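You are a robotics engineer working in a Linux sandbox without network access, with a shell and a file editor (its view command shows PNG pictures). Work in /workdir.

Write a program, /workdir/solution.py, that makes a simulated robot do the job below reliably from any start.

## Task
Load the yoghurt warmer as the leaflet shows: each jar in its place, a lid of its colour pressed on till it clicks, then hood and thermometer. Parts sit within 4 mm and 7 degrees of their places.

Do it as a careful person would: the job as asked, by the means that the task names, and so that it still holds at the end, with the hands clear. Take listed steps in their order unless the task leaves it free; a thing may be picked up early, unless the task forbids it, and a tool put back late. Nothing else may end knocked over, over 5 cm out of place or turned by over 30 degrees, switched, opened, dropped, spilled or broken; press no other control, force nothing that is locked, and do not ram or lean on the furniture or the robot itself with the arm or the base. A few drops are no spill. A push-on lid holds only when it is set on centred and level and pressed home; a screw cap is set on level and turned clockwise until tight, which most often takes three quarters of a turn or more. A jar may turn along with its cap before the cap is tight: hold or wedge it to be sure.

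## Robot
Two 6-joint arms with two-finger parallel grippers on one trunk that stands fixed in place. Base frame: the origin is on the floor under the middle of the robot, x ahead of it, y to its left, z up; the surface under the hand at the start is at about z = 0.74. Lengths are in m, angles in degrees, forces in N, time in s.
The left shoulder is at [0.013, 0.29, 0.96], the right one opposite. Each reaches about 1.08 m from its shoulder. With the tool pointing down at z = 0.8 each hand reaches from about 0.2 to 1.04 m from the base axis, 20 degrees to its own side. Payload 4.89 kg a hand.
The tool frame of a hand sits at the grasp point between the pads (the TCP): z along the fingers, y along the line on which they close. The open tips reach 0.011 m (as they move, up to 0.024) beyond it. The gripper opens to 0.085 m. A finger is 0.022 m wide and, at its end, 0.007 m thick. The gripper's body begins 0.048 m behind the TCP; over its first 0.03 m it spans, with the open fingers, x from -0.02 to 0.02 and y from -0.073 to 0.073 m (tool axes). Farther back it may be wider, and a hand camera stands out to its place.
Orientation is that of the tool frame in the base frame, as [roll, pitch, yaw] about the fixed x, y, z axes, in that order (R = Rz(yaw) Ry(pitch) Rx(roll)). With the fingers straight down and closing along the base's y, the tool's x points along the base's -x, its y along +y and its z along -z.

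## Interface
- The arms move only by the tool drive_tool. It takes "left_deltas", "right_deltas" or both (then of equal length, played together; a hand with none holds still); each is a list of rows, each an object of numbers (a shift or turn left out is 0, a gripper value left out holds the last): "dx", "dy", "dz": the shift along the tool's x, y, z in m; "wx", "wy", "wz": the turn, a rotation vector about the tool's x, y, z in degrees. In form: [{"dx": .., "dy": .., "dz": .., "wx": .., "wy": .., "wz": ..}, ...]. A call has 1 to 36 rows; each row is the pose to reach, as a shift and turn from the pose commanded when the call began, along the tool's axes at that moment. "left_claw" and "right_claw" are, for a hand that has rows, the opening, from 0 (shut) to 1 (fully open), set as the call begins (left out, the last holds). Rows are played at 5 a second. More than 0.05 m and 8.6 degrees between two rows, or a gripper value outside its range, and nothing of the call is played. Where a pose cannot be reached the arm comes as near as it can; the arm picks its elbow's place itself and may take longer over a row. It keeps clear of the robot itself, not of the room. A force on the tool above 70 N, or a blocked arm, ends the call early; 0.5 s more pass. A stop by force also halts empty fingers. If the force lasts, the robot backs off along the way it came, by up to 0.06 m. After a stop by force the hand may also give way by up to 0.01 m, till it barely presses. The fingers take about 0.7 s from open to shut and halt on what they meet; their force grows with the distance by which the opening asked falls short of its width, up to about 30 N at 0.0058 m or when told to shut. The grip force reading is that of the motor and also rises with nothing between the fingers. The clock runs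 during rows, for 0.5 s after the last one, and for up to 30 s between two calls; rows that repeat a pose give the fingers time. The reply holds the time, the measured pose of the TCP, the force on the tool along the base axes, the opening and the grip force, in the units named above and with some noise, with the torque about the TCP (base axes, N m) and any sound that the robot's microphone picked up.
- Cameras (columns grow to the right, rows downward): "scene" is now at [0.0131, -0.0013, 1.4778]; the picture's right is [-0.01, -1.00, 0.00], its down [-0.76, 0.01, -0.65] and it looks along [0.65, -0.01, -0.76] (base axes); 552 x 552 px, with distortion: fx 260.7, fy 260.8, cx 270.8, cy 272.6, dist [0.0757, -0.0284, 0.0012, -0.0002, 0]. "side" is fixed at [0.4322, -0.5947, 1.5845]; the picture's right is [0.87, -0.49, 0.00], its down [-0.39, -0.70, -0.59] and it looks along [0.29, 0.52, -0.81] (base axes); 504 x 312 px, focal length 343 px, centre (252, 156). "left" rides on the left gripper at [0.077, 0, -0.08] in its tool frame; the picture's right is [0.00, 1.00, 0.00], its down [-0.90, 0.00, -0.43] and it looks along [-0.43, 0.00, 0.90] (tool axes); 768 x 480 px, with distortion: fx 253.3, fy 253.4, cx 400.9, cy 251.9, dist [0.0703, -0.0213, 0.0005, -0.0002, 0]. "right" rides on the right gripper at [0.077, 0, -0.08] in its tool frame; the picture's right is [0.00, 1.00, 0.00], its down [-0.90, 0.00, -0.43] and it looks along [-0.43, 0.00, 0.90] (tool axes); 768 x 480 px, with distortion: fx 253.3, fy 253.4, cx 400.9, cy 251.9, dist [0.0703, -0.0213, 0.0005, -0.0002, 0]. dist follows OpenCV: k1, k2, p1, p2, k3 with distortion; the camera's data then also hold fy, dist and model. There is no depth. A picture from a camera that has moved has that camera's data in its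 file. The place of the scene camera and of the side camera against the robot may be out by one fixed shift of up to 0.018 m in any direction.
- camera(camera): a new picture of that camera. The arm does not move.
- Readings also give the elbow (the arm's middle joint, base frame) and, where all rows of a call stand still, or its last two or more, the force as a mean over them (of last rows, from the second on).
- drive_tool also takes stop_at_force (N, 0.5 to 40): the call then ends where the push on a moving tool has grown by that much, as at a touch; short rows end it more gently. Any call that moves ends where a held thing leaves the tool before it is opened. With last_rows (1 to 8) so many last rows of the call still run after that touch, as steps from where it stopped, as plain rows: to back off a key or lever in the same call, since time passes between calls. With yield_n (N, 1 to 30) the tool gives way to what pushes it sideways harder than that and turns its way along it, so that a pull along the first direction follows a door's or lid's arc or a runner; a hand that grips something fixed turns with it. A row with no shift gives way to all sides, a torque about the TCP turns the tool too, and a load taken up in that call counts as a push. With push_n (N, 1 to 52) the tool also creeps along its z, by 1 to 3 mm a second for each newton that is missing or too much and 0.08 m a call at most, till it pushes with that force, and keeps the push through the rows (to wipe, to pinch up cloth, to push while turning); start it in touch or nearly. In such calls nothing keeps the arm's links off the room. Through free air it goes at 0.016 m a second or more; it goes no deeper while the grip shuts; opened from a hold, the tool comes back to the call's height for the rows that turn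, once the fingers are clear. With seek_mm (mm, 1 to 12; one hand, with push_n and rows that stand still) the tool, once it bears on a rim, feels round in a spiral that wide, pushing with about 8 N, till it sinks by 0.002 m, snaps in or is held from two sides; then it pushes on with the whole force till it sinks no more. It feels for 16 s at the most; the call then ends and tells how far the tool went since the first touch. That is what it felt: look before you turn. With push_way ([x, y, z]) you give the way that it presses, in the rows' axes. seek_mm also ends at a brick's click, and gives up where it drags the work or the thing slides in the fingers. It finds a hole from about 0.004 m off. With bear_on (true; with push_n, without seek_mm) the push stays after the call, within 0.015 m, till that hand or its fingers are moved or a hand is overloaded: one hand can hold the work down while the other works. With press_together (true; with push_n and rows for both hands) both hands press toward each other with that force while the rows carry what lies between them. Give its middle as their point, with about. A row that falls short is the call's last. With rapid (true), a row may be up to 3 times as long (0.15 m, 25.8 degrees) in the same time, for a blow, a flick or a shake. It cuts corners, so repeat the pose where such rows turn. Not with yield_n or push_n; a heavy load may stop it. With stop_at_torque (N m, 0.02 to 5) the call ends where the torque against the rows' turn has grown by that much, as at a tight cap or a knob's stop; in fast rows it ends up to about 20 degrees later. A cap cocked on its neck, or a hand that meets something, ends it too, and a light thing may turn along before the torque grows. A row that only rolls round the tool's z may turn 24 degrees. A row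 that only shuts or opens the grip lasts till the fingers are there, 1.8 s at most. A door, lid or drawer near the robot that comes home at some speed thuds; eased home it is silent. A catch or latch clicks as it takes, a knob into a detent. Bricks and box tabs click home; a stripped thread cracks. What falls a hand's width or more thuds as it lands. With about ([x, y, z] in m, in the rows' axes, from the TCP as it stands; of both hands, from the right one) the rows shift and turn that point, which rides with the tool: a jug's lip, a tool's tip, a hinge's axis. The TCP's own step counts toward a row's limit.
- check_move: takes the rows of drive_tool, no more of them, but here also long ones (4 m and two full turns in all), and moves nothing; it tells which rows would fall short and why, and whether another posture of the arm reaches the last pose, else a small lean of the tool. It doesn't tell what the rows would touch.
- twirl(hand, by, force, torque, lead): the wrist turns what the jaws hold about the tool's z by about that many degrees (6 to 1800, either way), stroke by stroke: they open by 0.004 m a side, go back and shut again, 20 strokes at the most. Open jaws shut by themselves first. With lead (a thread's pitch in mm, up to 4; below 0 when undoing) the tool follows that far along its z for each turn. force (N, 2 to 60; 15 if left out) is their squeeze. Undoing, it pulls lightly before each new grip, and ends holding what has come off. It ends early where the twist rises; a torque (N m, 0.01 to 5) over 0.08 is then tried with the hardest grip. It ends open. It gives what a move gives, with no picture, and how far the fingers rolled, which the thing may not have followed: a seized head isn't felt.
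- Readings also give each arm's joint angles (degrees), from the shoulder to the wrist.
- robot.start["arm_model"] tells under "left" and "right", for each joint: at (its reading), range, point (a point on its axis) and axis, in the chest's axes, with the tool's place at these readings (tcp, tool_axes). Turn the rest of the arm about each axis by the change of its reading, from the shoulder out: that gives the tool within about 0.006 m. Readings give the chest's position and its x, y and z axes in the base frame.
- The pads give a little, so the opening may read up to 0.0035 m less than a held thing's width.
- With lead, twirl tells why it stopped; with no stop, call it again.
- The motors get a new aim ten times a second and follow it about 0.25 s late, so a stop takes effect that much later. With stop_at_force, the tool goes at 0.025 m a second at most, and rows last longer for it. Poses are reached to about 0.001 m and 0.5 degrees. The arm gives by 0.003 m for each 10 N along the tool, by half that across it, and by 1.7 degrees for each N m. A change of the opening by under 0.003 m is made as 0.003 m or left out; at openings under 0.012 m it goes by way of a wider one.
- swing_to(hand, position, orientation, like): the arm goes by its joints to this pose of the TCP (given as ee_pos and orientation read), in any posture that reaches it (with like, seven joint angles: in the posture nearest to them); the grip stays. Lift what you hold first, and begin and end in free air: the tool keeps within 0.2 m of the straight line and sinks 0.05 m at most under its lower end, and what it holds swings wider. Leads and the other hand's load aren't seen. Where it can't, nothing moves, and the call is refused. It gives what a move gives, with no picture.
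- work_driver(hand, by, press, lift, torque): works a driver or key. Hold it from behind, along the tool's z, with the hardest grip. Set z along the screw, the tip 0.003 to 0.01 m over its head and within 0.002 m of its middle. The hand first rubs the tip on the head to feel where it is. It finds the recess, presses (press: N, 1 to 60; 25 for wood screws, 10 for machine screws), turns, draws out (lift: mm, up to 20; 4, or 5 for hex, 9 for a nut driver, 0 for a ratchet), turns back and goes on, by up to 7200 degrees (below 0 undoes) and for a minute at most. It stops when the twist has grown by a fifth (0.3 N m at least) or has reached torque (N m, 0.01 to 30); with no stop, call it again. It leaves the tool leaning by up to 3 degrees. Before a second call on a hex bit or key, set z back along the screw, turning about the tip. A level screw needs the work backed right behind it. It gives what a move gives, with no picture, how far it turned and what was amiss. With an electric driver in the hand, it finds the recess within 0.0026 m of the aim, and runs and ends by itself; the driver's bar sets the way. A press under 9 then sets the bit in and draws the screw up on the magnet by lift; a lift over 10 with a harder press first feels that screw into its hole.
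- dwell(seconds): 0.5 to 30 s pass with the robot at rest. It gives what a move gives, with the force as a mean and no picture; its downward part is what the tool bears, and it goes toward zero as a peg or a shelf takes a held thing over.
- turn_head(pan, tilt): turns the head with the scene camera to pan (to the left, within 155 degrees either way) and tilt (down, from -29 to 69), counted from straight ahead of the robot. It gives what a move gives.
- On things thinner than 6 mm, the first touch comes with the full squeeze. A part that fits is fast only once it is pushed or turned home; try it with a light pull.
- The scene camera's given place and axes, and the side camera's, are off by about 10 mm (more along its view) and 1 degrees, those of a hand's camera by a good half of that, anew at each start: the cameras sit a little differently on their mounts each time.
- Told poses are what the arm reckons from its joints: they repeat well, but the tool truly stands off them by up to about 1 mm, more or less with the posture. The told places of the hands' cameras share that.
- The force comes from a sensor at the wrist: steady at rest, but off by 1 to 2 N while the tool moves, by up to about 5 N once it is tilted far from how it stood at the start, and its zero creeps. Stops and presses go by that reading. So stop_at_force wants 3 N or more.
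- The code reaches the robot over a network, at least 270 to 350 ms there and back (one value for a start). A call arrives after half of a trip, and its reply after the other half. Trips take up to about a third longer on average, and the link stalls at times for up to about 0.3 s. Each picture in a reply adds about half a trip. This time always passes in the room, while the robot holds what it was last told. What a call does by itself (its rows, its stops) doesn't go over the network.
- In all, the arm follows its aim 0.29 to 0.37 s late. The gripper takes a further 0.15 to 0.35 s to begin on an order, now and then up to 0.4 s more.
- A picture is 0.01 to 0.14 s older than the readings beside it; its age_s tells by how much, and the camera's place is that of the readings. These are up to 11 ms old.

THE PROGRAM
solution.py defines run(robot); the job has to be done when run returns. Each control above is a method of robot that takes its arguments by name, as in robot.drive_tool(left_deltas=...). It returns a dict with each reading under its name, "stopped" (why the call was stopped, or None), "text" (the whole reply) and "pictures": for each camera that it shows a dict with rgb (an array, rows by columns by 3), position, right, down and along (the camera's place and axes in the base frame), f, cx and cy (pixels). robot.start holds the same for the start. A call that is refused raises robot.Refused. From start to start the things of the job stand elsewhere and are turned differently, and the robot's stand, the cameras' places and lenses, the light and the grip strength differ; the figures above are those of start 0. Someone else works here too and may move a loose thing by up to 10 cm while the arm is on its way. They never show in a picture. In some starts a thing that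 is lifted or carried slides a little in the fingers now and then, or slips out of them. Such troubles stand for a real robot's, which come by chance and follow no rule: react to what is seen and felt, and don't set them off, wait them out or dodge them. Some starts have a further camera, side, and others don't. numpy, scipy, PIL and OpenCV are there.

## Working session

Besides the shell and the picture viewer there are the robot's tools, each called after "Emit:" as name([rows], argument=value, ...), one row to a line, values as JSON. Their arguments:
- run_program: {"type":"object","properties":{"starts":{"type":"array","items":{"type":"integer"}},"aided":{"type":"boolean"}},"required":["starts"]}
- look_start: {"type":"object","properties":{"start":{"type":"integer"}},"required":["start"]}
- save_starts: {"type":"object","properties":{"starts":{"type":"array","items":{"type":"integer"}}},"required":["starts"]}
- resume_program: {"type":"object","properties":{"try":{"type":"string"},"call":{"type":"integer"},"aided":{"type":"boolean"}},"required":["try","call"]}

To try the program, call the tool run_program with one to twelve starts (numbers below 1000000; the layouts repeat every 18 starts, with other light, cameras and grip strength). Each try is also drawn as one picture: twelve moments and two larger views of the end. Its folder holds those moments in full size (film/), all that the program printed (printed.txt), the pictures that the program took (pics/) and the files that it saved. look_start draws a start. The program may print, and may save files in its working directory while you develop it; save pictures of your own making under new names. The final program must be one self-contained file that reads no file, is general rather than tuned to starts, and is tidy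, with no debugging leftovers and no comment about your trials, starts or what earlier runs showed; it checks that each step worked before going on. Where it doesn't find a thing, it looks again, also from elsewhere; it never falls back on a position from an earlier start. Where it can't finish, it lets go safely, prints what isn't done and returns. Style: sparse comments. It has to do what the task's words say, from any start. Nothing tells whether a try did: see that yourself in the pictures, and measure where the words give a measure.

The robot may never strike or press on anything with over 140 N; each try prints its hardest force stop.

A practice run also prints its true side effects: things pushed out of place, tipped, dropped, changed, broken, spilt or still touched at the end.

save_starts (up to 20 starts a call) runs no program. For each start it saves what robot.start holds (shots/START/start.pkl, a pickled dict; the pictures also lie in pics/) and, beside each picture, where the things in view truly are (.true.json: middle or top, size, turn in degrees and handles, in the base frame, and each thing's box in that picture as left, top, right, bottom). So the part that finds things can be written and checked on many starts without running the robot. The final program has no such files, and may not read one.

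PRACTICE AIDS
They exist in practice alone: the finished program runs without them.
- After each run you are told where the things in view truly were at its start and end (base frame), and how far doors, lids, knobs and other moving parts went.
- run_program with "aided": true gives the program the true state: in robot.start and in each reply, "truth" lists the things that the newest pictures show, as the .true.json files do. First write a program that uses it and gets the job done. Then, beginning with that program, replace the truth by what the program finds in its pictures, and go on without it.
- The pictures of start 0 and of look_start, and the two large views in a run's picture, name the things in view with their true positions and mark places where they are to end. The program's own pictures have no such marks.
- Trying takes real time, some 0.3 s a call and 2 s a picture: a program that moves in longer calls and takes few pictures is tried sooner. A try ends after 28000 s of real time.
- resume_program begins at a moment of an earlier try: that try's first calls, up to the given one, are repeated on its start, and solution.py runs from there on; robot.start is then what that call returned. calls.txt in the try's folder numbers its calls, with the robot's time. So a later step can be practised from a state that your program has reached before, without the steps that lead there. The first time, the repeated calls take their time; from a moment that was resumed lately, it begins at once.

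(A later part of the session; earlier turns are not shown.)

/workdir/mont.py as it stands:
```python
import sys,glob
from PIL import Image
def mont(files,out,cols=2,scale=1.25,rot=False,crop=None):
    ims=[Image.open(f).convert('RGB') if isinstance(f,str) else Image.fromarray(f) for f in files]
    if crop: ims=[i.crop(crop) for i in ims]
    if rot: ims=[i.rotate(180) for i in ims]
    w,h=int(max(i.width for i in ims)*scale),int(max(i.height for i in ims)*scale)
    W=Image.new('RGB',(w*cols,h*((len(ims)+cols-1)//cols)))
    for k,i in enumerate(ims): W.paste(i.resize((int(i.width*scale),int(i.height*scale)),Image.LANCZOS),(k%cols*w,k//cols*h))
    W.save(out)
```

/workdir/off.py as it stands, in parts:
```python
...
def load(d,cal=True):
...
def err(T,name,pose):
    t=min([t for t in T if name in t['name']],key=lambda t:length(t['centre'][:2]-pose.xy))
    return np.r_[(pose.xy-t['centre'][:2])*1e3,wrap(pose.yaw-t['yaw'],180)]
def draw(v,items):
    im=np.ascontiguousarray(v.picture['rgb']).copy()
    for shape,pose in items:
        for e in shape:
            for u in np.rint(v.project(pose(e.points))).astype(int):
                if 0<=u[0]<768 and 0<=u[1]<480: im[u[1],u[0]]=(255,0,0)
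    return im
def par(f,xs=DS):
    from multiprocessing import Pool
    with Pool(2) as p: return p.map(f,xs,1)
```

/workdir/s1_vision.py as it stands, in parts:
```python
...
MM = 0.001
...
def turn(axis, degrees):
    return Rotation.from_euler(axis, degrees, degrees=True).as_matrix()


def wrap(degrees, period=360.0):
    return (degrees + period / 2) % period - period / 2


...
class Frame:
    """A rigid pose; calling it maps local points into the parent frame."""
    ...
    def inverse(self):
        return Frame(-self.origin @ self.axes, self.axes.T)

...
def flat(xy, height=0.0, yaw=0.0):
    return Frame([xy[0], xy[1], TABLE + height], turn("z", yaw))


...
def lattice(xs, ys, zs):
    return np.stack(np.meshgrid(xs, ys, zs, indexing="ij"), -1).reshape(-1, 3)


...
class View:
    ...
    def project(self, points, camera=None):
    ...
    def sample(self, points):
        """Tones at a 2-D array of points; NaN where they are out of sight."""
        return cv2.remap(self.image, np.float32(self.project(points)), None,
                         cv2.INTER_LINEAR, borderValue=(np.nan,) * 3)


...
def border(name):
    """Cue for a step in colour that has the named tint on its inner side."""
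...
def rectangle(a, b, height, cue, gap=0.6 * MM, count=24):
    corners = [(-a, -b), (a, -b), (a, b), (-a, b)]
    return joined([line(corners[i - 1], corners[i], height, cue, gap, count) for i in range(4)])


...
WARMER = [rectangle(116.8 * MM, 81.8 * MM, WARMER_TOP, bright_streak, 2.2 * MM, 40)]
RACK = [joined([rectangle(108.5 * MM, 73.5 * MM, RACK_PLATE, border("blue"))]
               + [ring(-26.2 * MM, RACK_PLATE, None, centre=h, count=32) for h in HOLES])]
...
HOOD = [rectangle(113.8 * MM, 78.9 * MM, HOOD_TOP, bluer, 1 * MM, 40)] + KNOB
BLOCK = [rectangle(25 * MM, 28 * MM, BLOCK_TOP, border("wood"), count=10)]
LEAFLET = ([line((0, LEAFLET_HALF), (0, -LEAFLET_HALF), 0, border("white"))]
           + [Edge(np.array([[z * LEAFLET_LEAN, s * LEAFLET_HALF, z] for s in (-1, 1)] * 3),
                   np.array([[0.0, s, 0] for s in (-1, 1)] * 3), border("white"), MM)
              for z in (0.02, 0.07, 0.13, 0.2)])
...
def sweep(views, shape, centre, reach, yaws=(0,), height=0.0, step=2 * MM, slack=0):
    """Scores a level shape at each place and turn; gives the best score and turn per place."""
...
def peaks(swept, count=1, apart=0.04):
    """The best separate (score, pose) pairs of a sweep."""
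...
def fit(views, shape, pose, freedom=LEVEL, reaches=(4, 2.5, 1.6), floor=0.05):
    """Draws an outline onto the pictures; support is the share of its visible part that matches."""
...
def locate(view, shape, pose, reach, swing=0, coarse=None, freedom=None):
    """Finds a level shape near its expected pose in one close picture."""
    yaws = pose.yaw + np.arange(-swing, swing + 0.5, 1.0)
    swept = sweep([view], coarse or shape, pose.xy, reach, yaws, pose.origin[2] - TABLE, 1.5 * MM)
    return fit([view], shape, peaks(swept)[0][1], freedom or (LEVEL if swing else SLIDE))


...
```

View /workdir/v/a.png

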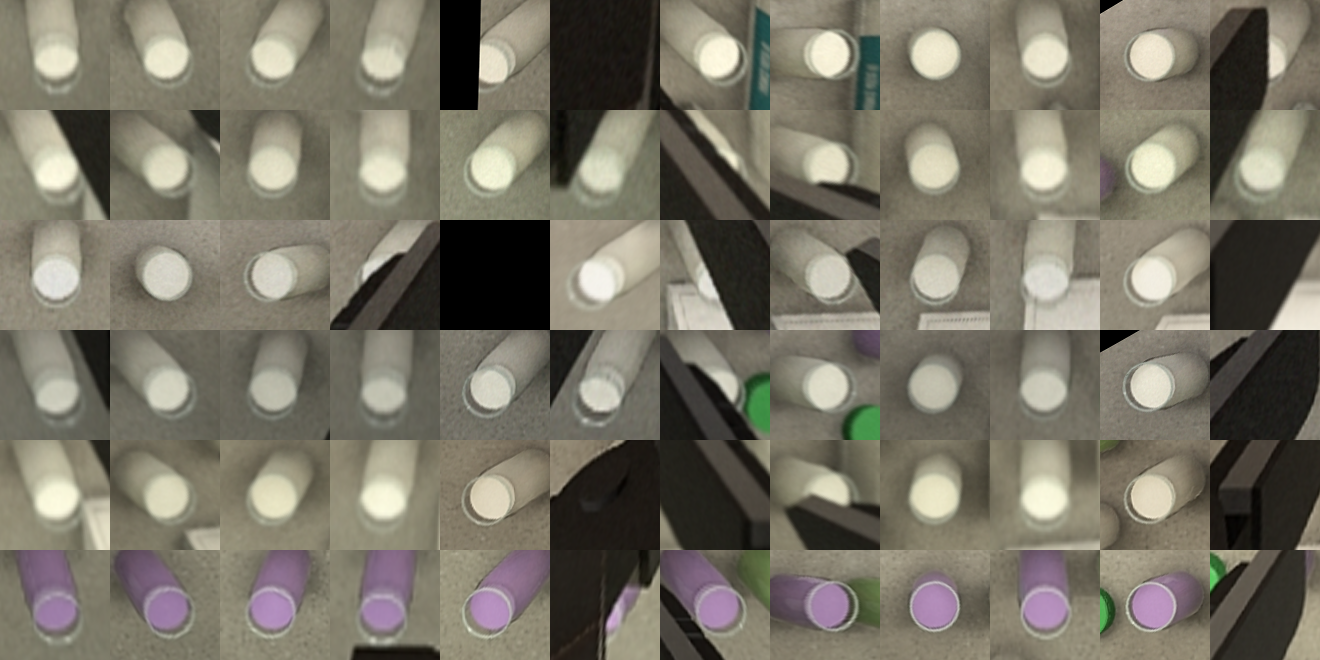

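```bash
cd /workdir; sed -i 's/^JAR = .*/JAR = {c: [ring(21.5 * MM, 50 * MM, border(c), 7 * MM),\n           ring(20.5 * MM, 50 * MM, border(c), 3 * MM, count=32)] for c in COLOURS}/' s1_vision.py
OMP_NUM_THREADS=1 python3 t1.py | cut -c1-58
cat > t3.py <<'E'
from off import *
def job(d):
    V,T=load(d);t0=time.time()
    sv=V['left'][:4]+V['right'][:4];o=d[-2:];it=[]
    for n,sh,yw in(('yoghurt warmer',WARMER,range(0,180,2)),('rack',RACK,range(0,180,3)),('hood',HOOD,range(0,180,2)),('',BLOCK,range(0,180,10)),('',LEAFLET,range(-40,41,1))):
        pk=peaks(sweep(sv,sh,(.75,.05),(.42,.65),yw,step=2.5*MM),2,.1)
        f=fit(sv[:4],sh,pk[0][1],reaches=(6,4,2.5))
        o+=' | %d/%d s%d'%(pk[0][0]*100,pk[1][0]*100,f.support*100); it.append((sh,f.pose))
        if n:
            v=[v for v in V['left'] if v.tag==n.split()[-1]][0]
            g=locate(v,sh,f.pose,.01,3);o+=' s%d %s'%(g.support*100,err(T,n,g.pose))
    pickle.dump([p for s,p in it],open('v/big_'+os.path.basename(d),'wb'))
    return o,draw(sv[2],it)
R=par(job)
print('\n'.join(r[0] for r in R));mont([r[1] for r in R[:4]],'v/a.png',scale=1)
E
time OMP_NUM_THREADS=1 python3 t3.py
```

```text
18 lo [81 83 81 71 75 71] hi [20 38 23 33 19 21] e 5 [-3.8
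19 lo [83 84 82 81 76 71] hi [29 35 24 46 35 28] e 2 [ 0.2
20 lo [81 85 83 81 70 65] hi [20 32 26 38 26 25] e 2 [ 1.2
21 lo [74 86 78 74 70 77] hi [20 33 30 33 25 36] e 3 [ 2.3
22 lo [83 84 82 76 73 77] hi [20 33 23 34 21 18] e 2 [-3.8
23 lo [78 84 81 77 70 64] hi [20 30 30 35 27 33] e 4 [-6.2
24 lo [80 82 81 59 74 67] hi [24 29 25 37 28 25] e 4 [-2.4
25 lo [83 83 81 80 74 79] hi [23 34 20 42 25 24] e 2 [1.4 
26 lo [70 84 78 71 79 67] hi [23 28 27 38 23 21] e 2 [-0.7
27 lo [81 83 81 79 77 74] hi [23 37 24 41 26 23] e 2 [-6.1
28 lo [81 84 80 69 74 67] hi [20 28 23 36 18 26] e 4 [-2.7
29 lo [80 87 81 79 74 66] hi [22 36 24 41 25 24] e 3 [-5.3
t0 lo [77 83 80 69 71 68] hi [18 37 23 34 21 20] e 4 [-5.1
30 lo [79 82 79 70 80 56] hi [22 31 29 39 19 32] e 7 [ 0.8
31 lo [83 81 82 77 70 77] hi [19 30 28 38 28 17] e 2 [ -0.
32 lo [85 85 81 67 71 76] hi [24 34 22 38 28 17] e 5 [-1.2
33 lo [78 84 82 67 69 75] hi [21 34 24 32 26 17] e 4 [-0.6
34 lo [81 85 82 66 74 77] hi [19 29 30 35 19 16] e 5 [ 1. 
35 lo [78 83 81 72 76 62] hi [24 33 25 36 21 27] e 3 [-5.4
18 | 48/18 s64 s90 [-0.1  0.7 -0.4] | 78/22 s67 s74 [-1.2  0.4 -0.3] | 54/19 s83 s90 [-0.2 -0.1 -0.3] | 69/9 s68 | 25/21 s6
19 | 53/22 s70 s99 [ 0.2  0.2 -0. ] | 79/23 s77 s95 [-0.2  0.2 -0.4] | 50/15 s85 s63 [-0.   0.4 -0.2] | 66/24 s56 | 45/32 s21
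20 | 48/17 s76 s100 [ 0.8  0.  -0.4] | 79/22 s69 s86 [ 0.3  0.5 -0.4] | 53/20 s90 s82 [ 0.7 -0.2  0.4] | 66/29 s58 | 40/28 s29
21 | 31/13 s60 s99 [ 1.1 -0.4 -0.1] | 75/22 s56 s86 [ 0.7  0.2 -0.2] | 50/18 s58 s73 [ 0.2 -0.1 -0. ] | 70/29 s56 | 37/31 s19
22 | 45/16 s76 s100 [-0.2  1.2 -0.2] | 79/22 s68 s88 [-0.3  1.1 -0.4] | 50/18 s73 s80 [-0.2  0.5 -0.2] | 66/24 s48 | 36/35 s27
23 | 33/12 s72 s74 [-0.2  0.3  0.1] | 78/22 s63 s66 [-0.4  0.3  0.1] | 47/16 s66 s82 [-0.   0.1  0.3] | 69/28 s49 | 38/23 s20
24 | 44/15 s45 s98 [-0.8 -0.2  0.5] | 68/21 s47 s79 [-1.9 -0.8  0.5] | 48/16 s44 s71 [-0.7  0.6  0.3] | 70/25 s46 | 36/22 s26
25 | 47/19 s70 s91 [-0.2 -0.1  0.3] | 78/22 s56 s81 [-0.5 -0.5 -0.2] | 49/18 s89 s88 [-0.1 -0.7  0.5] | 65/26 s47 | 46/29 s30
26 | 39/15 s55 s95 [ 0.6 -1.1  0.2] | 77/22 s58 s74 [0.3 0.  0.3] | 57/21 s80 s87 [ 0.2 -0.6  0. ] | 66/26 s41 | 41/26 s24
27 | 45/18 s72 s99 [-0.6  0.7  0.3] | 79/22 s64 s90 [-1.1 -0.1 -0.4] | 53/14 s84 s60 [-0.4 -0.2  0. ] | 69/12 s71 | 47/32 s16
28 | 35/15 s68 s88 [ 0.4  0.3 -0. ] | 76/21 s74 s90 [-0.7 -0.1  0.1] | 45/21 s51 s64 [ 0.1  0.3 -0.4] | 65/24 s46 | 35/24 s28
29 | 41/20 s80 s99 [-0.1 -0.2  0.4] | 80/22 s69 s93 [-0.1  0.1  0.3] | 49/18 s82 s71 [ 0.   0.2 -0.3] | 71/31 s65 | 40/26 s30
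t0 | 33/15 s50 s58 [-0.1 -0.8 -0.5] | 76/22 s48 s51 [-0.8 -0.7 -0.3] | 44/17 s44 s73 [ 0.3 -1.  -0.3] | 66/14 s68 | 29/22 s11
30 | 56/17 s73 s100 [-0.6  0.4 -0.2] | 78/22 s79 s93 [-0.4 -0.5 -0.2] | 46/18 s67 s88 [-0.8  0.5 -0.2] | 71/23 s45 | 38/24 s28
31 | 46/19 s60 s100 [-0.2  0.3 -0.1] | 80/22 s70 s87 [-0.8 -0.   0.2] | 49/16 s69 s86 [-0.5 -0.1 -0.4] | 68/28 s54 | 37/29 s20
32 | 40/18 s69 s85 [ 0.3  0.1 -0.1] | 78/22 s73 s89 [-0.5 -0.3 -0. ] | 50/15 s72 s62 [-0.4 -0.8 -0.4] | 68/31 s44 | 36/21 s21
33 | 30/12 s72 s99 [0.3 0.6 0.3] | 73/22 s58 s64 [-0.2  1.1 -0.1] | 43/21 s47 s84 [0.7 0.6 0.3] | 66/32 s41 | 33/21 s7
34 | 49/17 s83 s100 [ 0.9 -0.5  0.4] | 76/22 s74 s96 [ 0.2  0.1 -0.3] | 51/17 s81 s84 [ 0.8 -0.8 -0.3] | 71/30 s60 | 33/24 s19
35 | 39/18 s86 s98 [-0.1 -0.4 -0.2] | 72/21 s80 s95 [-0.1  0.1 -0.2] | 50/17 s79 s84 [ 0.5 -0.4 -0.3] | 69/31 s56 | 38/24 s35
real	1m36.740s
user	2m57.483s
sys	0m5.036s
```

View /workdir/v/a.png

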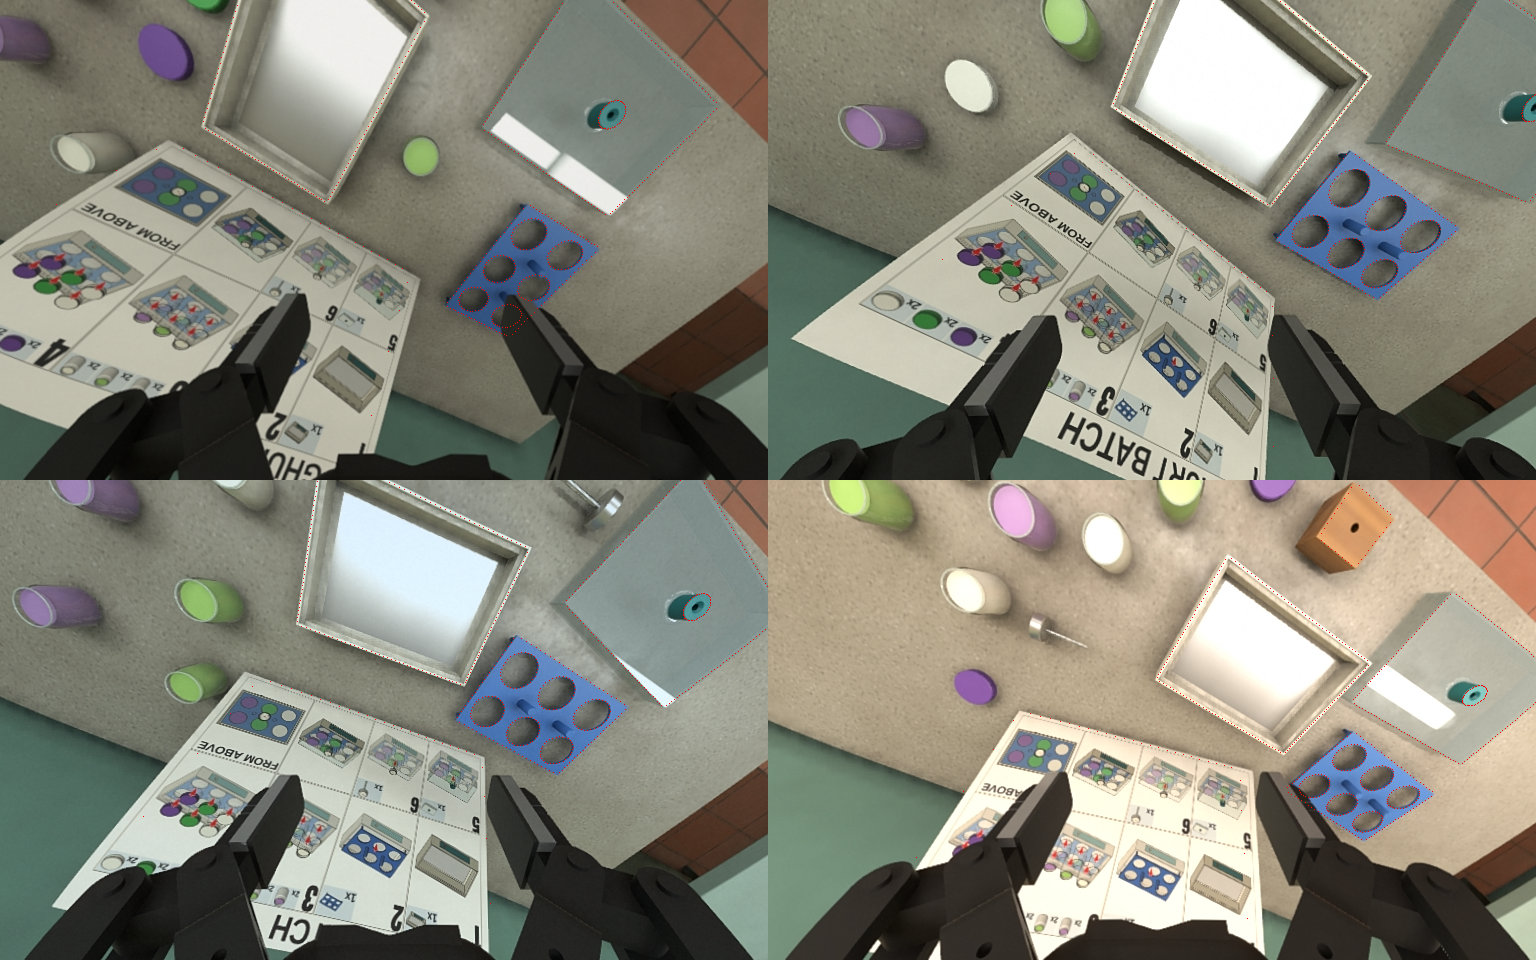

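```bash
cd /workdir; cat > t4.py <<'E'
from off import *
from scipy.optimize import minimize
def job(d):
    V,T=load(d);sv=V['left'][:4]+V['right'][:4]
    P=pickle.load(open('v/big_'+os.path.basename(d),'rb'));p=P[-1]
    def fr(x): return flat(x[:2]*MM,x[6]*MM,x[2])@Frame([0,0,0],turn('y',-x[3]))
    def f(x,gap):
        e=rectangle(x[5]*MM/2,x[4]*MM,0,None,count=30);F=fr(x);pts=e.points+[x[5]*MM/2,0,0]
        pr=F(np.stack([pts-e.normals*gap,pts+e.normals*gap],1))
        s=np.array([v.sample(pr) for v in sv]);c=np.clip(border('white')(s[:,:,0],0,s[:,:,1]),0,.5)
        return -np.nanmean(c)
    x=np.r_[p.xy/MM,p.yaw,62,215,305,0]
    for gap in(.025,.012,.006,.003,.002):
        x=minimize(f,x,args=(gap,),method='Nelder-Mead',options=dict(initial_simplex=np.r_[[x],x+np.eye(7)*gap*300],xatol=.1,fatol=1e-3)).x
    F=fr(x);pl=F(lattice(np.linspace(.14,0,141),np.linspace(-.08,-.22,141),[0])).reshape(141,141,3)
    v=sv[2]
    t=[t for t in T if t['name']=='yoghurt warmer'][0];W=flat(P[0].xy,0,P[0].yaw+(180 if abs(wrap(P[0].yaw-t['yaw']))>90 else 0))
    w=max(sv,key=lambda v:-W.inverse()(v.camera.origin)[1]-abs(W.inverse()(v.camera.origin)[0]))
    pw=W(lattice(np.linspace(-.12,.12,141),[-.083],np.linspace(.05,0,51))).reshape(141,51,3).transpose(1,0,2)
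    return d[-2:]+str(np.r_[x,f(x,.002)*100]),np.vstack([cv2.remap(a.picture['rgb'],np.float32(a.project(b)),None,cv2.INTER_CUBIC) for a,b in((v,pl),(w,pw))])
R=par(job)
print('\n'.join(r[0] for r in R));mont([r[1] for r in R],'v/a.png',cols=10,scale=1)
E
time OMP_NUM_THREADS=1 python3 t4.py
```

```text
18[924.   74.   -1.8  59.9 210.2 305.5   6.8 -29.9]
19[838.5 241.  -10.   59.7 224.1 300.6   5.3 -28. ]
20[901.2 180.8   8.6  60.3 210.2 313.4   5.  -34.3]
21[943.7 203.   13.3  59.8 210.4 311.6   6.1 -31.5]
22[949.5 196.3   4.1  59.9 210.6 313.9   5.8 -32. ]
23[945.8 189.    6.6  60.2 210.4 296.6   6.2 -30. ]
24[1056.5   66.3   -6.1   59.2  211.   309.6    5.1  -30.9]
25[843.  172.7   7.5  59.9 210.4 315.7   5.9 -30.9]
26[838.1  40.1  -5.9  60.1 210.3 313.9   5.2 -27. ]
27[852.  165.4 -13.6  60.  210.3 306.3   5.8 -33.5]
28[990.2 181.1  -3.7  59.4 211.  299.1   6.3 -26.2]
29[982.9 205.2  10.   59.9 210.3 311.6   6.5 -33.2]
t0[923.1  73.1  -1.7  59.8 210.  300.6   6.3 -28.7]
30[980.6 245.    4.4  60.3 210.4 316.    6.3 -32.9]
31[905.  159.    4.2  60.3 209.9 306.    5.9 -30.4]
32[936.8 129.7  -0.1  59.5 210.3 320.3   7.4 -29.7]
33[990.   55.7   1.6  59.5 210.  325.3   6.7 -27.5]
34[928.9 200.    0.4  60.2 210.2 310.6   7.1 -31.5]
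35[959.2  80.6   5.9  59.8 210.5 314.8   6.7 -32. ]
real	0m7.511s
user	0m13.179s
sys	0m0.808s
```

View /workdir/v/a.png

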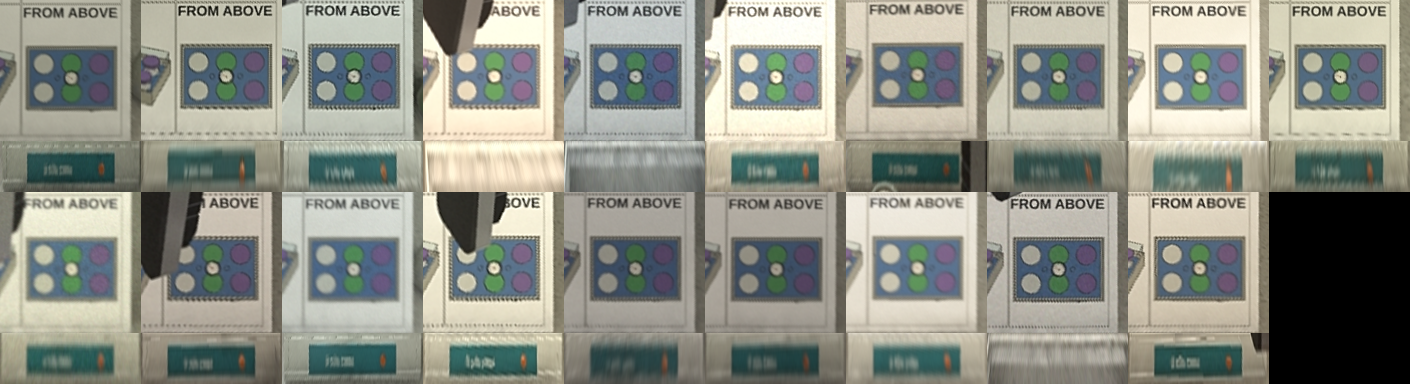

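```bash
cd /workdir && ls && cat s1_vision.py
```

```text
ba.py
base.py
cal1.npy
dump.py
dump.txt
e1.py
e2.py
e3.py
e4.py
m2.py
m3.py
meas.py
mont.py
off.py
pics
reach.py
runs
s1_vision.py
shots
solution.py
start0
t1.py
t2.py
t3.py
t4.py
v
"""Loads the yoghurt warmer: rack, jars, lids, hood, thermometer."""
from collections import namedtuple

import cv2
import numpy as np
from scipy.optimize import least_squares
from scipy.spatial.transform import Rotation

MM = 0.001
TABLE = 0.74
UP = np.array([0.0, 0.0, 1.0])
COLOURS = ("white", "green", "purple")  # left to right, seen from the warmer's panel

# Heights count from a part's own foot.
WARMER_FLOOR, WARMER_LEDGE, WARMER_TOP = 10 * MM, 44 * MM, 50.8 * MM
RACK_PLATE, POST_TOP, POST_OFFSET = 21.8 * MM, 58 * MM, 36 * MM
HOLE_PITCH, HOLE_ROW = 72 * MM, 37 * MM
JAR_TOP, LID_TOP, LID_SEAT = 57.8 * MM, 12.4 * MM, 49.2 * MM
HOOD_TOP, KNOB_TOP = 38.2 * MM, 62 * MM
DIAL_RADIUS, DIAL_HALF, STEM_END = 18 * MM, 6 * MM, 66 * MM
BLOCK_TOP = 55 * MM
LEAFLET_HALF, LEAFLET_TOP, LEAFLET_LEAN = 0.2, 0.262, 0.5


def turn(axis, degrees):
    return Rotation.from_euler(axis, degrees, degrees=True).as_matrix()


def wrap(degrees, period=360.0):
    return (degrees + period / 2) % period - period / 2


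def length(vectors):
    return np.linalg.norm(vectors, axis=-1)


def unit(vectors):
    return vectors / length(vectors)[..., None]


class Frame:
    """A rigid pose; calling it maps local points into the parent frame."""

    def __init__(self, origin, axes=np.eye(3)):
        self.origin, self.axes = np.array(origin, float), axes

    def __call__(self, points):
        return np.asarray(points) @ self.axes.T + self.origin

    def __matmul__(self, other):
        return Frame(self(other.origin), self.axes @ other.axes)

    def inverse(self):
        return Frame(-self.origin @ self.axes, self.axes.T)

    @property
    def xy(self):
        return self.origin[:2]

    @property
    def yaw(self):
        return np.degrees(np.arctan2(self.axes[1, 0], self.axes[0, 0]))

    @property
    def lean(self):
        return np.degrees(np.arccos(np.clip(self.axes[2, 2], -1, 1)))


def flat(xy, height=0.0, yaw=0.0):
    return Frame([xy[0], xy[1], TABLE + height], turn("z", yaw))


# ---------------------------------------------------------------- pictures

def tip_reach(opening):
    """How far the fingertips stand out beyond the TCP."""
    return np.sqrt(0.057 ** 2 - (opening / 2 - 0.006) ** 2) - 0.0328


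def lattice(xs, ys, zs):
    return np.stack(np.meshgrid(xs, ys, zs, indexing="ij"), -1).reshape(-1, 3)


def tool_frame(reply, side):
    return Frame(reply[side + "_ee_pos"], turn("xyz", reply[side + "_orientation"]))


class View:
    """A hand camera's picture as log brightness, red/green and blue/green against the table."""

    def __init__(self, reply, side, mount, grey=None):
        self.picture = picture = reply["pictures"][side]
        axes = np.column_stack([picture["right"], picture["down"], picture["along"]])
        self.told = Frame(picture["position"], Rotation.from_matrix(axes).as_matrix())
        self.tool = tool_frame(reply, side)
        self.opening = reply[side + "_grip_width"]
        smooth = cv2.GaussianBlur(np.float32(picture["rgb"]), (0, 0), 0.7)
        red, green, blue = cv2.split(np.log(smooth + 8))
        tones = cv2.merge([(red + green + blue) / 3, red - green, blue - green])
        if grey is None:
            some = tones[:280:3, ::3].reshape(-1, 3)
            dull = (abs(some[:, 1] - 0.07) < 0.2) & (abs(some[:, 2] + 0.1) < 0.25)
            grey = np.median(some[dull & (some[:, 0] > 3.9)], axis=0)
        self.grey, self.tones = grey, tones - grey
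        self.remount(mount)

    def camera_with(self, mount):
        return self.told @ Frame(mount[:3], Rotation.from_rotvec(mount[3:]).as_matrix())

    def remount(self, mount):
        """Applies the camera's mounting error and blanks out the gripper."""
        self.camera = self.camera_with(mount)
        half, tip = self.opening / 2, tip_reach(self.opening)
        pad = lattice([-0.011, 0.011], [half, half + 0.012], [tip - 0.045, tip])
        link = np.r_[lattice([-0.017, 0.017], [half - 0.001, half + 0.026], [tip - 0.041]),
                     lattice([-0.02, 0.02], [0.012, 0.073], [-0.07])]
        palm = lattice([-0.02, 0.02], [0, 0.04], [-0.07, -0.047])
        hidden = np.zeros(self.tones.shape[:2], np.uint8)
        for part in (pad, link, palm):
            for mirror in (1, -1):
                corners = self.project(self.tool(part * [1, mirror, 1]))
                cv2.fillConvexPoly(hidden, cv2.convexHull(np.int32(corners)), 1)
        self.image = self.tones.copy()
        self.image[cv2.dilate(hidden, np.ones((7, 7), np.uint8)) > 0] = np.nan

    def project(self, points, camera=None):
        camera, lens = camera or self.camera, self.picture
        local = (points - camera.origin) @ camera.axes
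        depth = np.maximum(local[..., 2], 0.005)
        x, y = local[..., 0] / depth, local[..., 1] / depth
        k1, k2, p1, p2, k3 = lens.get("dist", np.zeros(5))
        r2 = np.minimum(x * x + y * y, 3.0)
        gain = 1 + r2 * (k1 + r2 * (k2 + r2 * k3))
        u = x * gain + 2 * p1 * x * y + p2 * (r2 + 2 * x * x)
        v = y * gain + 2 * p2 * x * y + p1 * (r2 + 2 * y * y)
        return np.stack([lens["f"] * u + lens["cx"] - 0.5,
                         lens.get("fy", lens["f"]) * v + lens["cy"] - 0.5], -1)

    def sample(self, points):
        """Tones at a 2-D array of points; NaN where they are out of sight."""
        return cv2.remap(self.image, np.float32(self.project(points)), None,
                         cv2.INTER_LINEAR, borderValue=(np.nan,) * 3)


# ---------------------------------------------------------------- outlines

def ramp(value, low, high):
    return np.clip((value - low) / (high - low), 0, 1)


TINTS = {
    "white": lambda v, r, b: ramp(v, 0.05, 0.25) * ramp(abs(r) + abs(b), 0.35, 0.2),
    "green": lambda v, r, b: ramp(np.minimum(-b, -2 * r), 0.1, 0.25),
    "purple": lambda v, r, b: ramp(np.minimum(b, 2 * r), 0.08, 0.2),
    "blue": lambda v, r, b: ramp(np.minimum(b, -r), 0.18, 0.32),
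    "teal": lambda v, r, b: ramp(-r - 2 * abs(b - 0.1), 0.15, 0.35),
    "wood": lambda v, r, b: ramp(np.minimum(r, -b), 0.08, 0.18),
    "clear": lambda v, r, b: ramp(b - r, 0.04, 0.14) * ramp(abs(r) + abs(b), 0.6, 0.4),
    "any": lambda v, r, b: 1 + 0 * v,
}


def tint(name, tones):
    return TINTS[name](tones[..., 0], tones[..., 1], tones[..., 2])


def dot(a, b):
    return np.einsum("...i,...i", a, b)


def border(name):
    """Cue for a step in colour that has the named tint on its inner side."""
    def cue(inner, _, outer):
        step = inner - outer
        size = np.maximum(step[..., 0], 0) if name == "white" else np.sqrt(dot(step, step))
        return tint(name, inner) * size
    return cue


def streak(inner, middle, outer):
    """Cue for a thin line: its colour is no blend of those on its two sides."""
    span, offset = outer - inner, middle - inner
    rest = offset - span * np.clip(dot(offset, span) / (dot(span, span) + 1e-6), 0, 1)[..., None]
    return 2 * np.sqrt(dot(rest, rest))


def bright_streak(inner, middle, outer):
    return 2 * np.maximum(middle[..., 0] - np.maximum(inner[..., 0], outer[..., 0]), 0)


def bluer(inner, _, outer):
    step = inner - outer
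    return 1.5 * np.maximum(step[..., 2] - step[..., 1], 0) * tint("clear", inner)


# An edge is probed `gap` to either side of its points, along their outward normals.
Edge = namedtuple("Edge", "points normals cue gap")


def ring(radius, height, cue, gap=0.6 * MM, centre=(0, 0), count=64):
    angles = np.linspace(0, 2 * np.pi, count, endpoint=False)
    normals = np.c_[np.cos(angles), np.sin(angles), np.zeros(count)]
    return Edge(normals * radius + [*centre, height], normals, cue, gap)


def line(start, end, height, cue, gap=0.6 * MM, count=24):
    along = unit(np.subtract(end, start, dtype=float))
    points = np.linspace([*start, height], [*end, height], count + 2)[1:-1]
    return Edge(points, np.tile([along[1], -along[0], 0], (count, 1)), cue, gap)


def joined(edges):
    return edges[0]._replace(points=np.concatenate([e.points for e in edges]),
                             normals=np.concatenate([e.normals for e in edges]))


def rectangle(a, b, height, cue, gap=0.6 * MM, count=24):
    corners = [(-a, -b), (a, -b), (a, b), (-a, b)]
    return joined([line(corners[i - 1], corners[i], height, cue, gap, count) for i in range(4)])


HOLES = [(column * HOLE_PITCH, row * HOLE_ROW) for column in (-1, 0, 1) for row in (-1, 1)]
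LID = {c: [ring(26.7 * MM, LID_TOP, border(c))] for c in COLOURS}
RIM = [ring(21.45 * MM, JAR_TOP, streak, 2 * MM, count=96)]
JAR = {c: [ring(21.5 * MM, 50 * MM, border(c), 7 * MM),
           ring(20.5 * MM, 50 * MM, border(c), 3 * MM, count=32)] for c in COLOURS}
WARMER = [rectangle(116.8 * MM, 81.8 * MM, WARMER_TOP, bright_streak, 2.2 * MM, 40)]
RACK = [joined([rectangle(108.5 * MM, 73.5 * MM, RACK_PLATE, border("blue"))]
               + [ring(-26.2 * MM, RACK_PLATE, None, centre=h, count=32) for h in HOLES])]
KNOB = [ring(14 * MM, KNOB_TOP, border("teal"), count=48)]
HOOD = [rectangle(113.8 * MM, 78.9 * MM, HOOD_TOP, bluer, 1 * MM, 40)] + KNOB
BLOCK = [rectangle(25 * MM, 28 * MM, BLOCK_TOP, border("wood"), count=10)]
LEAFLET = ([line((0, LEAFLET_HALF), (0, -LEAFLET_HALF), 0, border("white"))]
           + [Edge(np.array([[z * LEAFLET_LEAN, s * LEAFLET_HALF, z] for s in (-1, 1)] * 3),
                   np.array([[0.0, s, 0] for s in (-1, 1)] * 3), border("white"), MM)
              for z in (0.02, 0.07, 0.13, 0.2)])


# ---------------------------------------------------------------- finding

def sweep(views, shape, centre, reach, yaws=(0,), height=0.0, step=2 * MM, slack=0):
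    """Scores a level shape at each place and turn; gives the best score and turn per place."""
    margin = int(max(length(e.points[:, :2]).max() for e in shape) / step) + 2
    rows, columns = (2 * np.ceil(np.broadcast_to(reach, 2) / step) + 1).astype(int)
    xs, ys = (c + (np.arange(n + 2 * margin) - n // 2 - margin) * step
              for c, n in zip(centre, (rows, columns)))
    angles = np.arange(16) * np.pi / 8
    grow = np.ones((2 * slack + 1,) * 2, np.uint8)
    layers = []
    for edge in shape:
        plane = lattice(xs, ys, [TABLE + height + edge.points[0, 2]]).reshape(len(xs), -1, 3)
        total = np.zeros((16, len(xs), len(ys)), np.float32)
        weights = np.zeros_like(total)
        gap = np.hypot(edge.gap / step, 1.3)
        for view in views:
            middle = view.sample(plane)
            weight = np.float32(unit(view.camera.origin - plane)[..., 2] ** 4)
            beside = [cv2.warpAffine(middle, np.array([[1, 0, -gap * np.sin(a)],
                                                       [0, 1, -gap * np.cos(a)]]),
                                     (len(ys), len(xs)), borderMode=cv2.BORDER_REPLICATE)
                      for a in angles]
            for k in range(16):
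                cue = edge.cue(beside[k - 8], middle, beside[k])
                seen = ~np.isnan(cue)
                cue = np.where(seen, cue * cue / (cue * cue + 0.03), 0)
                total[k] += weight * cv2.dilate(cue, grow) * seen
                weights[k] += weight * seen
        layers.append(total / (weights + 0.02 * len(views)))
    best = np.zeros((rows, columns), np.float32)
    best_yaw = np.zeros_like(best)
    for yaw in yaws:
        score, axes = np.zeros_like(best), turn("z", yaw)
        for edge, layer in zip(shape, layers):
            cells = np.rint(edge.points @ axes.T / step).astype(int) + margin
            normals = edge.normals @ axes.T
            ways = np.rint(np.arctan2(normals[:, 1], normals[:, 0]) * 8 / np.pi).astype(int)
            for (i, j, _), k in zip(cells, ways):
                score += layer[k, i:i + rows, j:j + columns]
        best_yaw[score > best] = yaw
        best = np.maximum(best, score)
    places = lattice(xs[margin:-margin], ys[margin:-margin], [TABLE + height])
    return best.ravel() / sum(len(e.points) for e in shape), places, best_yaw.ravel()


def peaks(swept, count=1, apart=0.04):
    """The best separate (score, pose) pairs of a sweep."""
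    scores, places, yaws = swept
    found = []
    for _ in range(count):
        i = scores.argmax()
        found.append((scores[i], Frame(places[i], turn("z", yaws[i]))))
        scores = np.where(length(places - places[i]) < apart, 0, scores)
    return found


def trace(view, edge, pose, reach, floor):
    """Follows each normal to the strongest cue: pixel, pixel-to-metre normal, found, visible."""
    step = 0.2 * MM
    n, gap = int(reach / step), int(round(edge.gap / step))
    points, normals = pose(edge.points), edge.normals @ pose.axes.T
    tangents = np.cross(pose.axes[:, 2], normals)
    probes = points[:, None] + normals[:, None] * np.arange(-n - gap, n + gap + 1)[:, None] * step
    tones = sum(view.sample(probes + tangents[:, None] * s * MM) for s in (-0.6, 0, 0.6)) / 3
    cue = edge.cue(tones[:, :-2 * gap], tones[:, gap:-gap], tones[:, 2 * gap:])
    visible = ~np.isnan(cue).any(axis=1)
    cue = np.nan_to_num(cue)
    offsets = np.arange(-n, n + 1) * step
    top = (cue * (1 - 0.3 * (offsets / reach) ** 2)).argmax(axis=1)
    strength = cue[np.arange(len(cue)), top]
    crest = np.maximum(cue - 0.7 * strength[:, None], 0)
    crest *= abs(offsets - offsets[top, None]) < 1.1 * MM
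    shift = crest @ offsets / (crest.sum(axis=1) + 1e-9)
    hits = points + normals * shift[:, None]
    pixels = view.project(hits)
    across = (view.project(hits + tangents * MM) - pixels)[:, ::-1] * [1, -1]
    across *= MM / (dot(view.project(hits + normals * MM) - pixels, across)[:, None] + 1e-12)
    return pixels, across, visible & (strength > floor) & (top > 0) & (top < 2 * n), visible


# Freedoms of a fit: how far a pose may stray, along and about the base axes (mm, degrees).
SLIDE, LEVEL = (20, 20, 0, 0, 0, 0), (20, 20, 0, 0, 0, 10)
Fit = namedtuple("Fit", "pose support seen")


def fit(views, shape, pose, freedom=LEVEL, reaches=(4, 2.5, 1.6), floor=0.05):
    """Draws an outline onto the pictures; support is the share of its visible part that matches."""
    spread = np.r_[np.multiply(freedom[:3], MM), np.radians(freedom[3:])]
    free = np.flatnonzero(spread)
    pivot = pose(np.concatenate([e.points for e in shape]).mean(axis=0))

    def moved(values):
        change = np.zeros(6)
        change[free] = values * spread[free]
        spin = Rotation.from_rotvec(change[3:]).as_matrix()
        return Frame(pivot + change[:3] - spin @ pivot, spin) @ pose

    def misses(values):
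        frame = moved(values)
        return np.concatenate([dot(view.project(frame(points)) - pixels, across)[found]
                               for view, points, pixels, across, found, _ in traces])

    values = np.zeros(len(free))
    for reach in reaches:
        traces = [(view, edge.points, *trace(view, edge, moved(values), reach * MM, floor))
                  for view in views for edge in shape]
        for scale in np.array([0.5, 0.3, 0.2, 0.2]) * reach * MM:
            miss = misses(values)
            slopes = np.array([(misses(values + 1e-3 * e) - miss) / 1e-3
                               for e in np.eye(len(free))])
            weighted = slopes / (1 + (miss / scale) ** 2) ** 2 / (0.7 * MM) ** 2
            values = values - np.linalg.solve(weighted @ slopes.T + np.eye(len(free)),
                                              weighted @ miss + values)
    visible = np.concatenate([t[-1] for t in traces])
    matched = np.sum(abs(misses(values)) < 0.35 * reaches[-1] * MM)
    return Fit(moved(values), matched / max(visible.sum(), 0.2 * len(visible)), visible.mean())


def locate(view, shape, pose, reach, swing=0, coarse=None, freedom=None):
    """Finds a level shape near its expected pose in one close picture."""
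    yaws = pose.yaw + np.arange(-swing, swing + 0.5, 1.0)
    swept = sweep([view], coarse or shape, pose.xy, reach, yaws, pose.origin[2] - TABLE, 1.5 * MM)
    return fit([view], shape, peaks(swept)[0][1], freedom or (LEVEL if swing else SLIDE))


def calibrate(views, marks, mount, reach):
    """The mounting error that makes round things (coarse shape, shape, pose) agree in all views."""
    sightings = []
    for view in views:
        for i, (coarse, shape, pose) in enumerate(marks):
            top = UP * shape[0].points[0, 2]
            sight = view.camera.origin - pose(top)
            if unit(sight)[2] < 0.6 or np.isnan(view.sample(pose(top)[None, None])).any():
                continue
            found = locate(view, shape, pose, reach, coarse=coarse, freedom=(20, 20, 20, 0, 0, 0))
            if found.support > 0.6 and found.seen > 0.8:
                sightings.append((view, i, top[2], view.project(found.pose(top))))

    def misses(values):
        cameras = {view: view.camera_with(values[:6]) for view in views}
        shifts = values[6:].reshape(-1, 2)
        errors = [view.project(np.r_[marks[i][2].xy + shifts[i], TABLE + top], cameras[view])
                  - pixel for view, i, top, pixel in sightings]
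        return np.concatenate(errors + [values[:6] * 15, values[6:]])

    values = np.r_[mount, np.zeros(2 * len(marks))]
    for loss in ("soft_l1", "cauchy"):
        values = least_squares(misses, values, loss=loss, f_scale=0.5, x_scale=MM).x
    for view in views:
        view.remount(values[:6])
    agreed = length(misses(values)[:2 * len(sightings)].reshape(-1, 2)) < 1
    return values[:6], agreed.sum()
```

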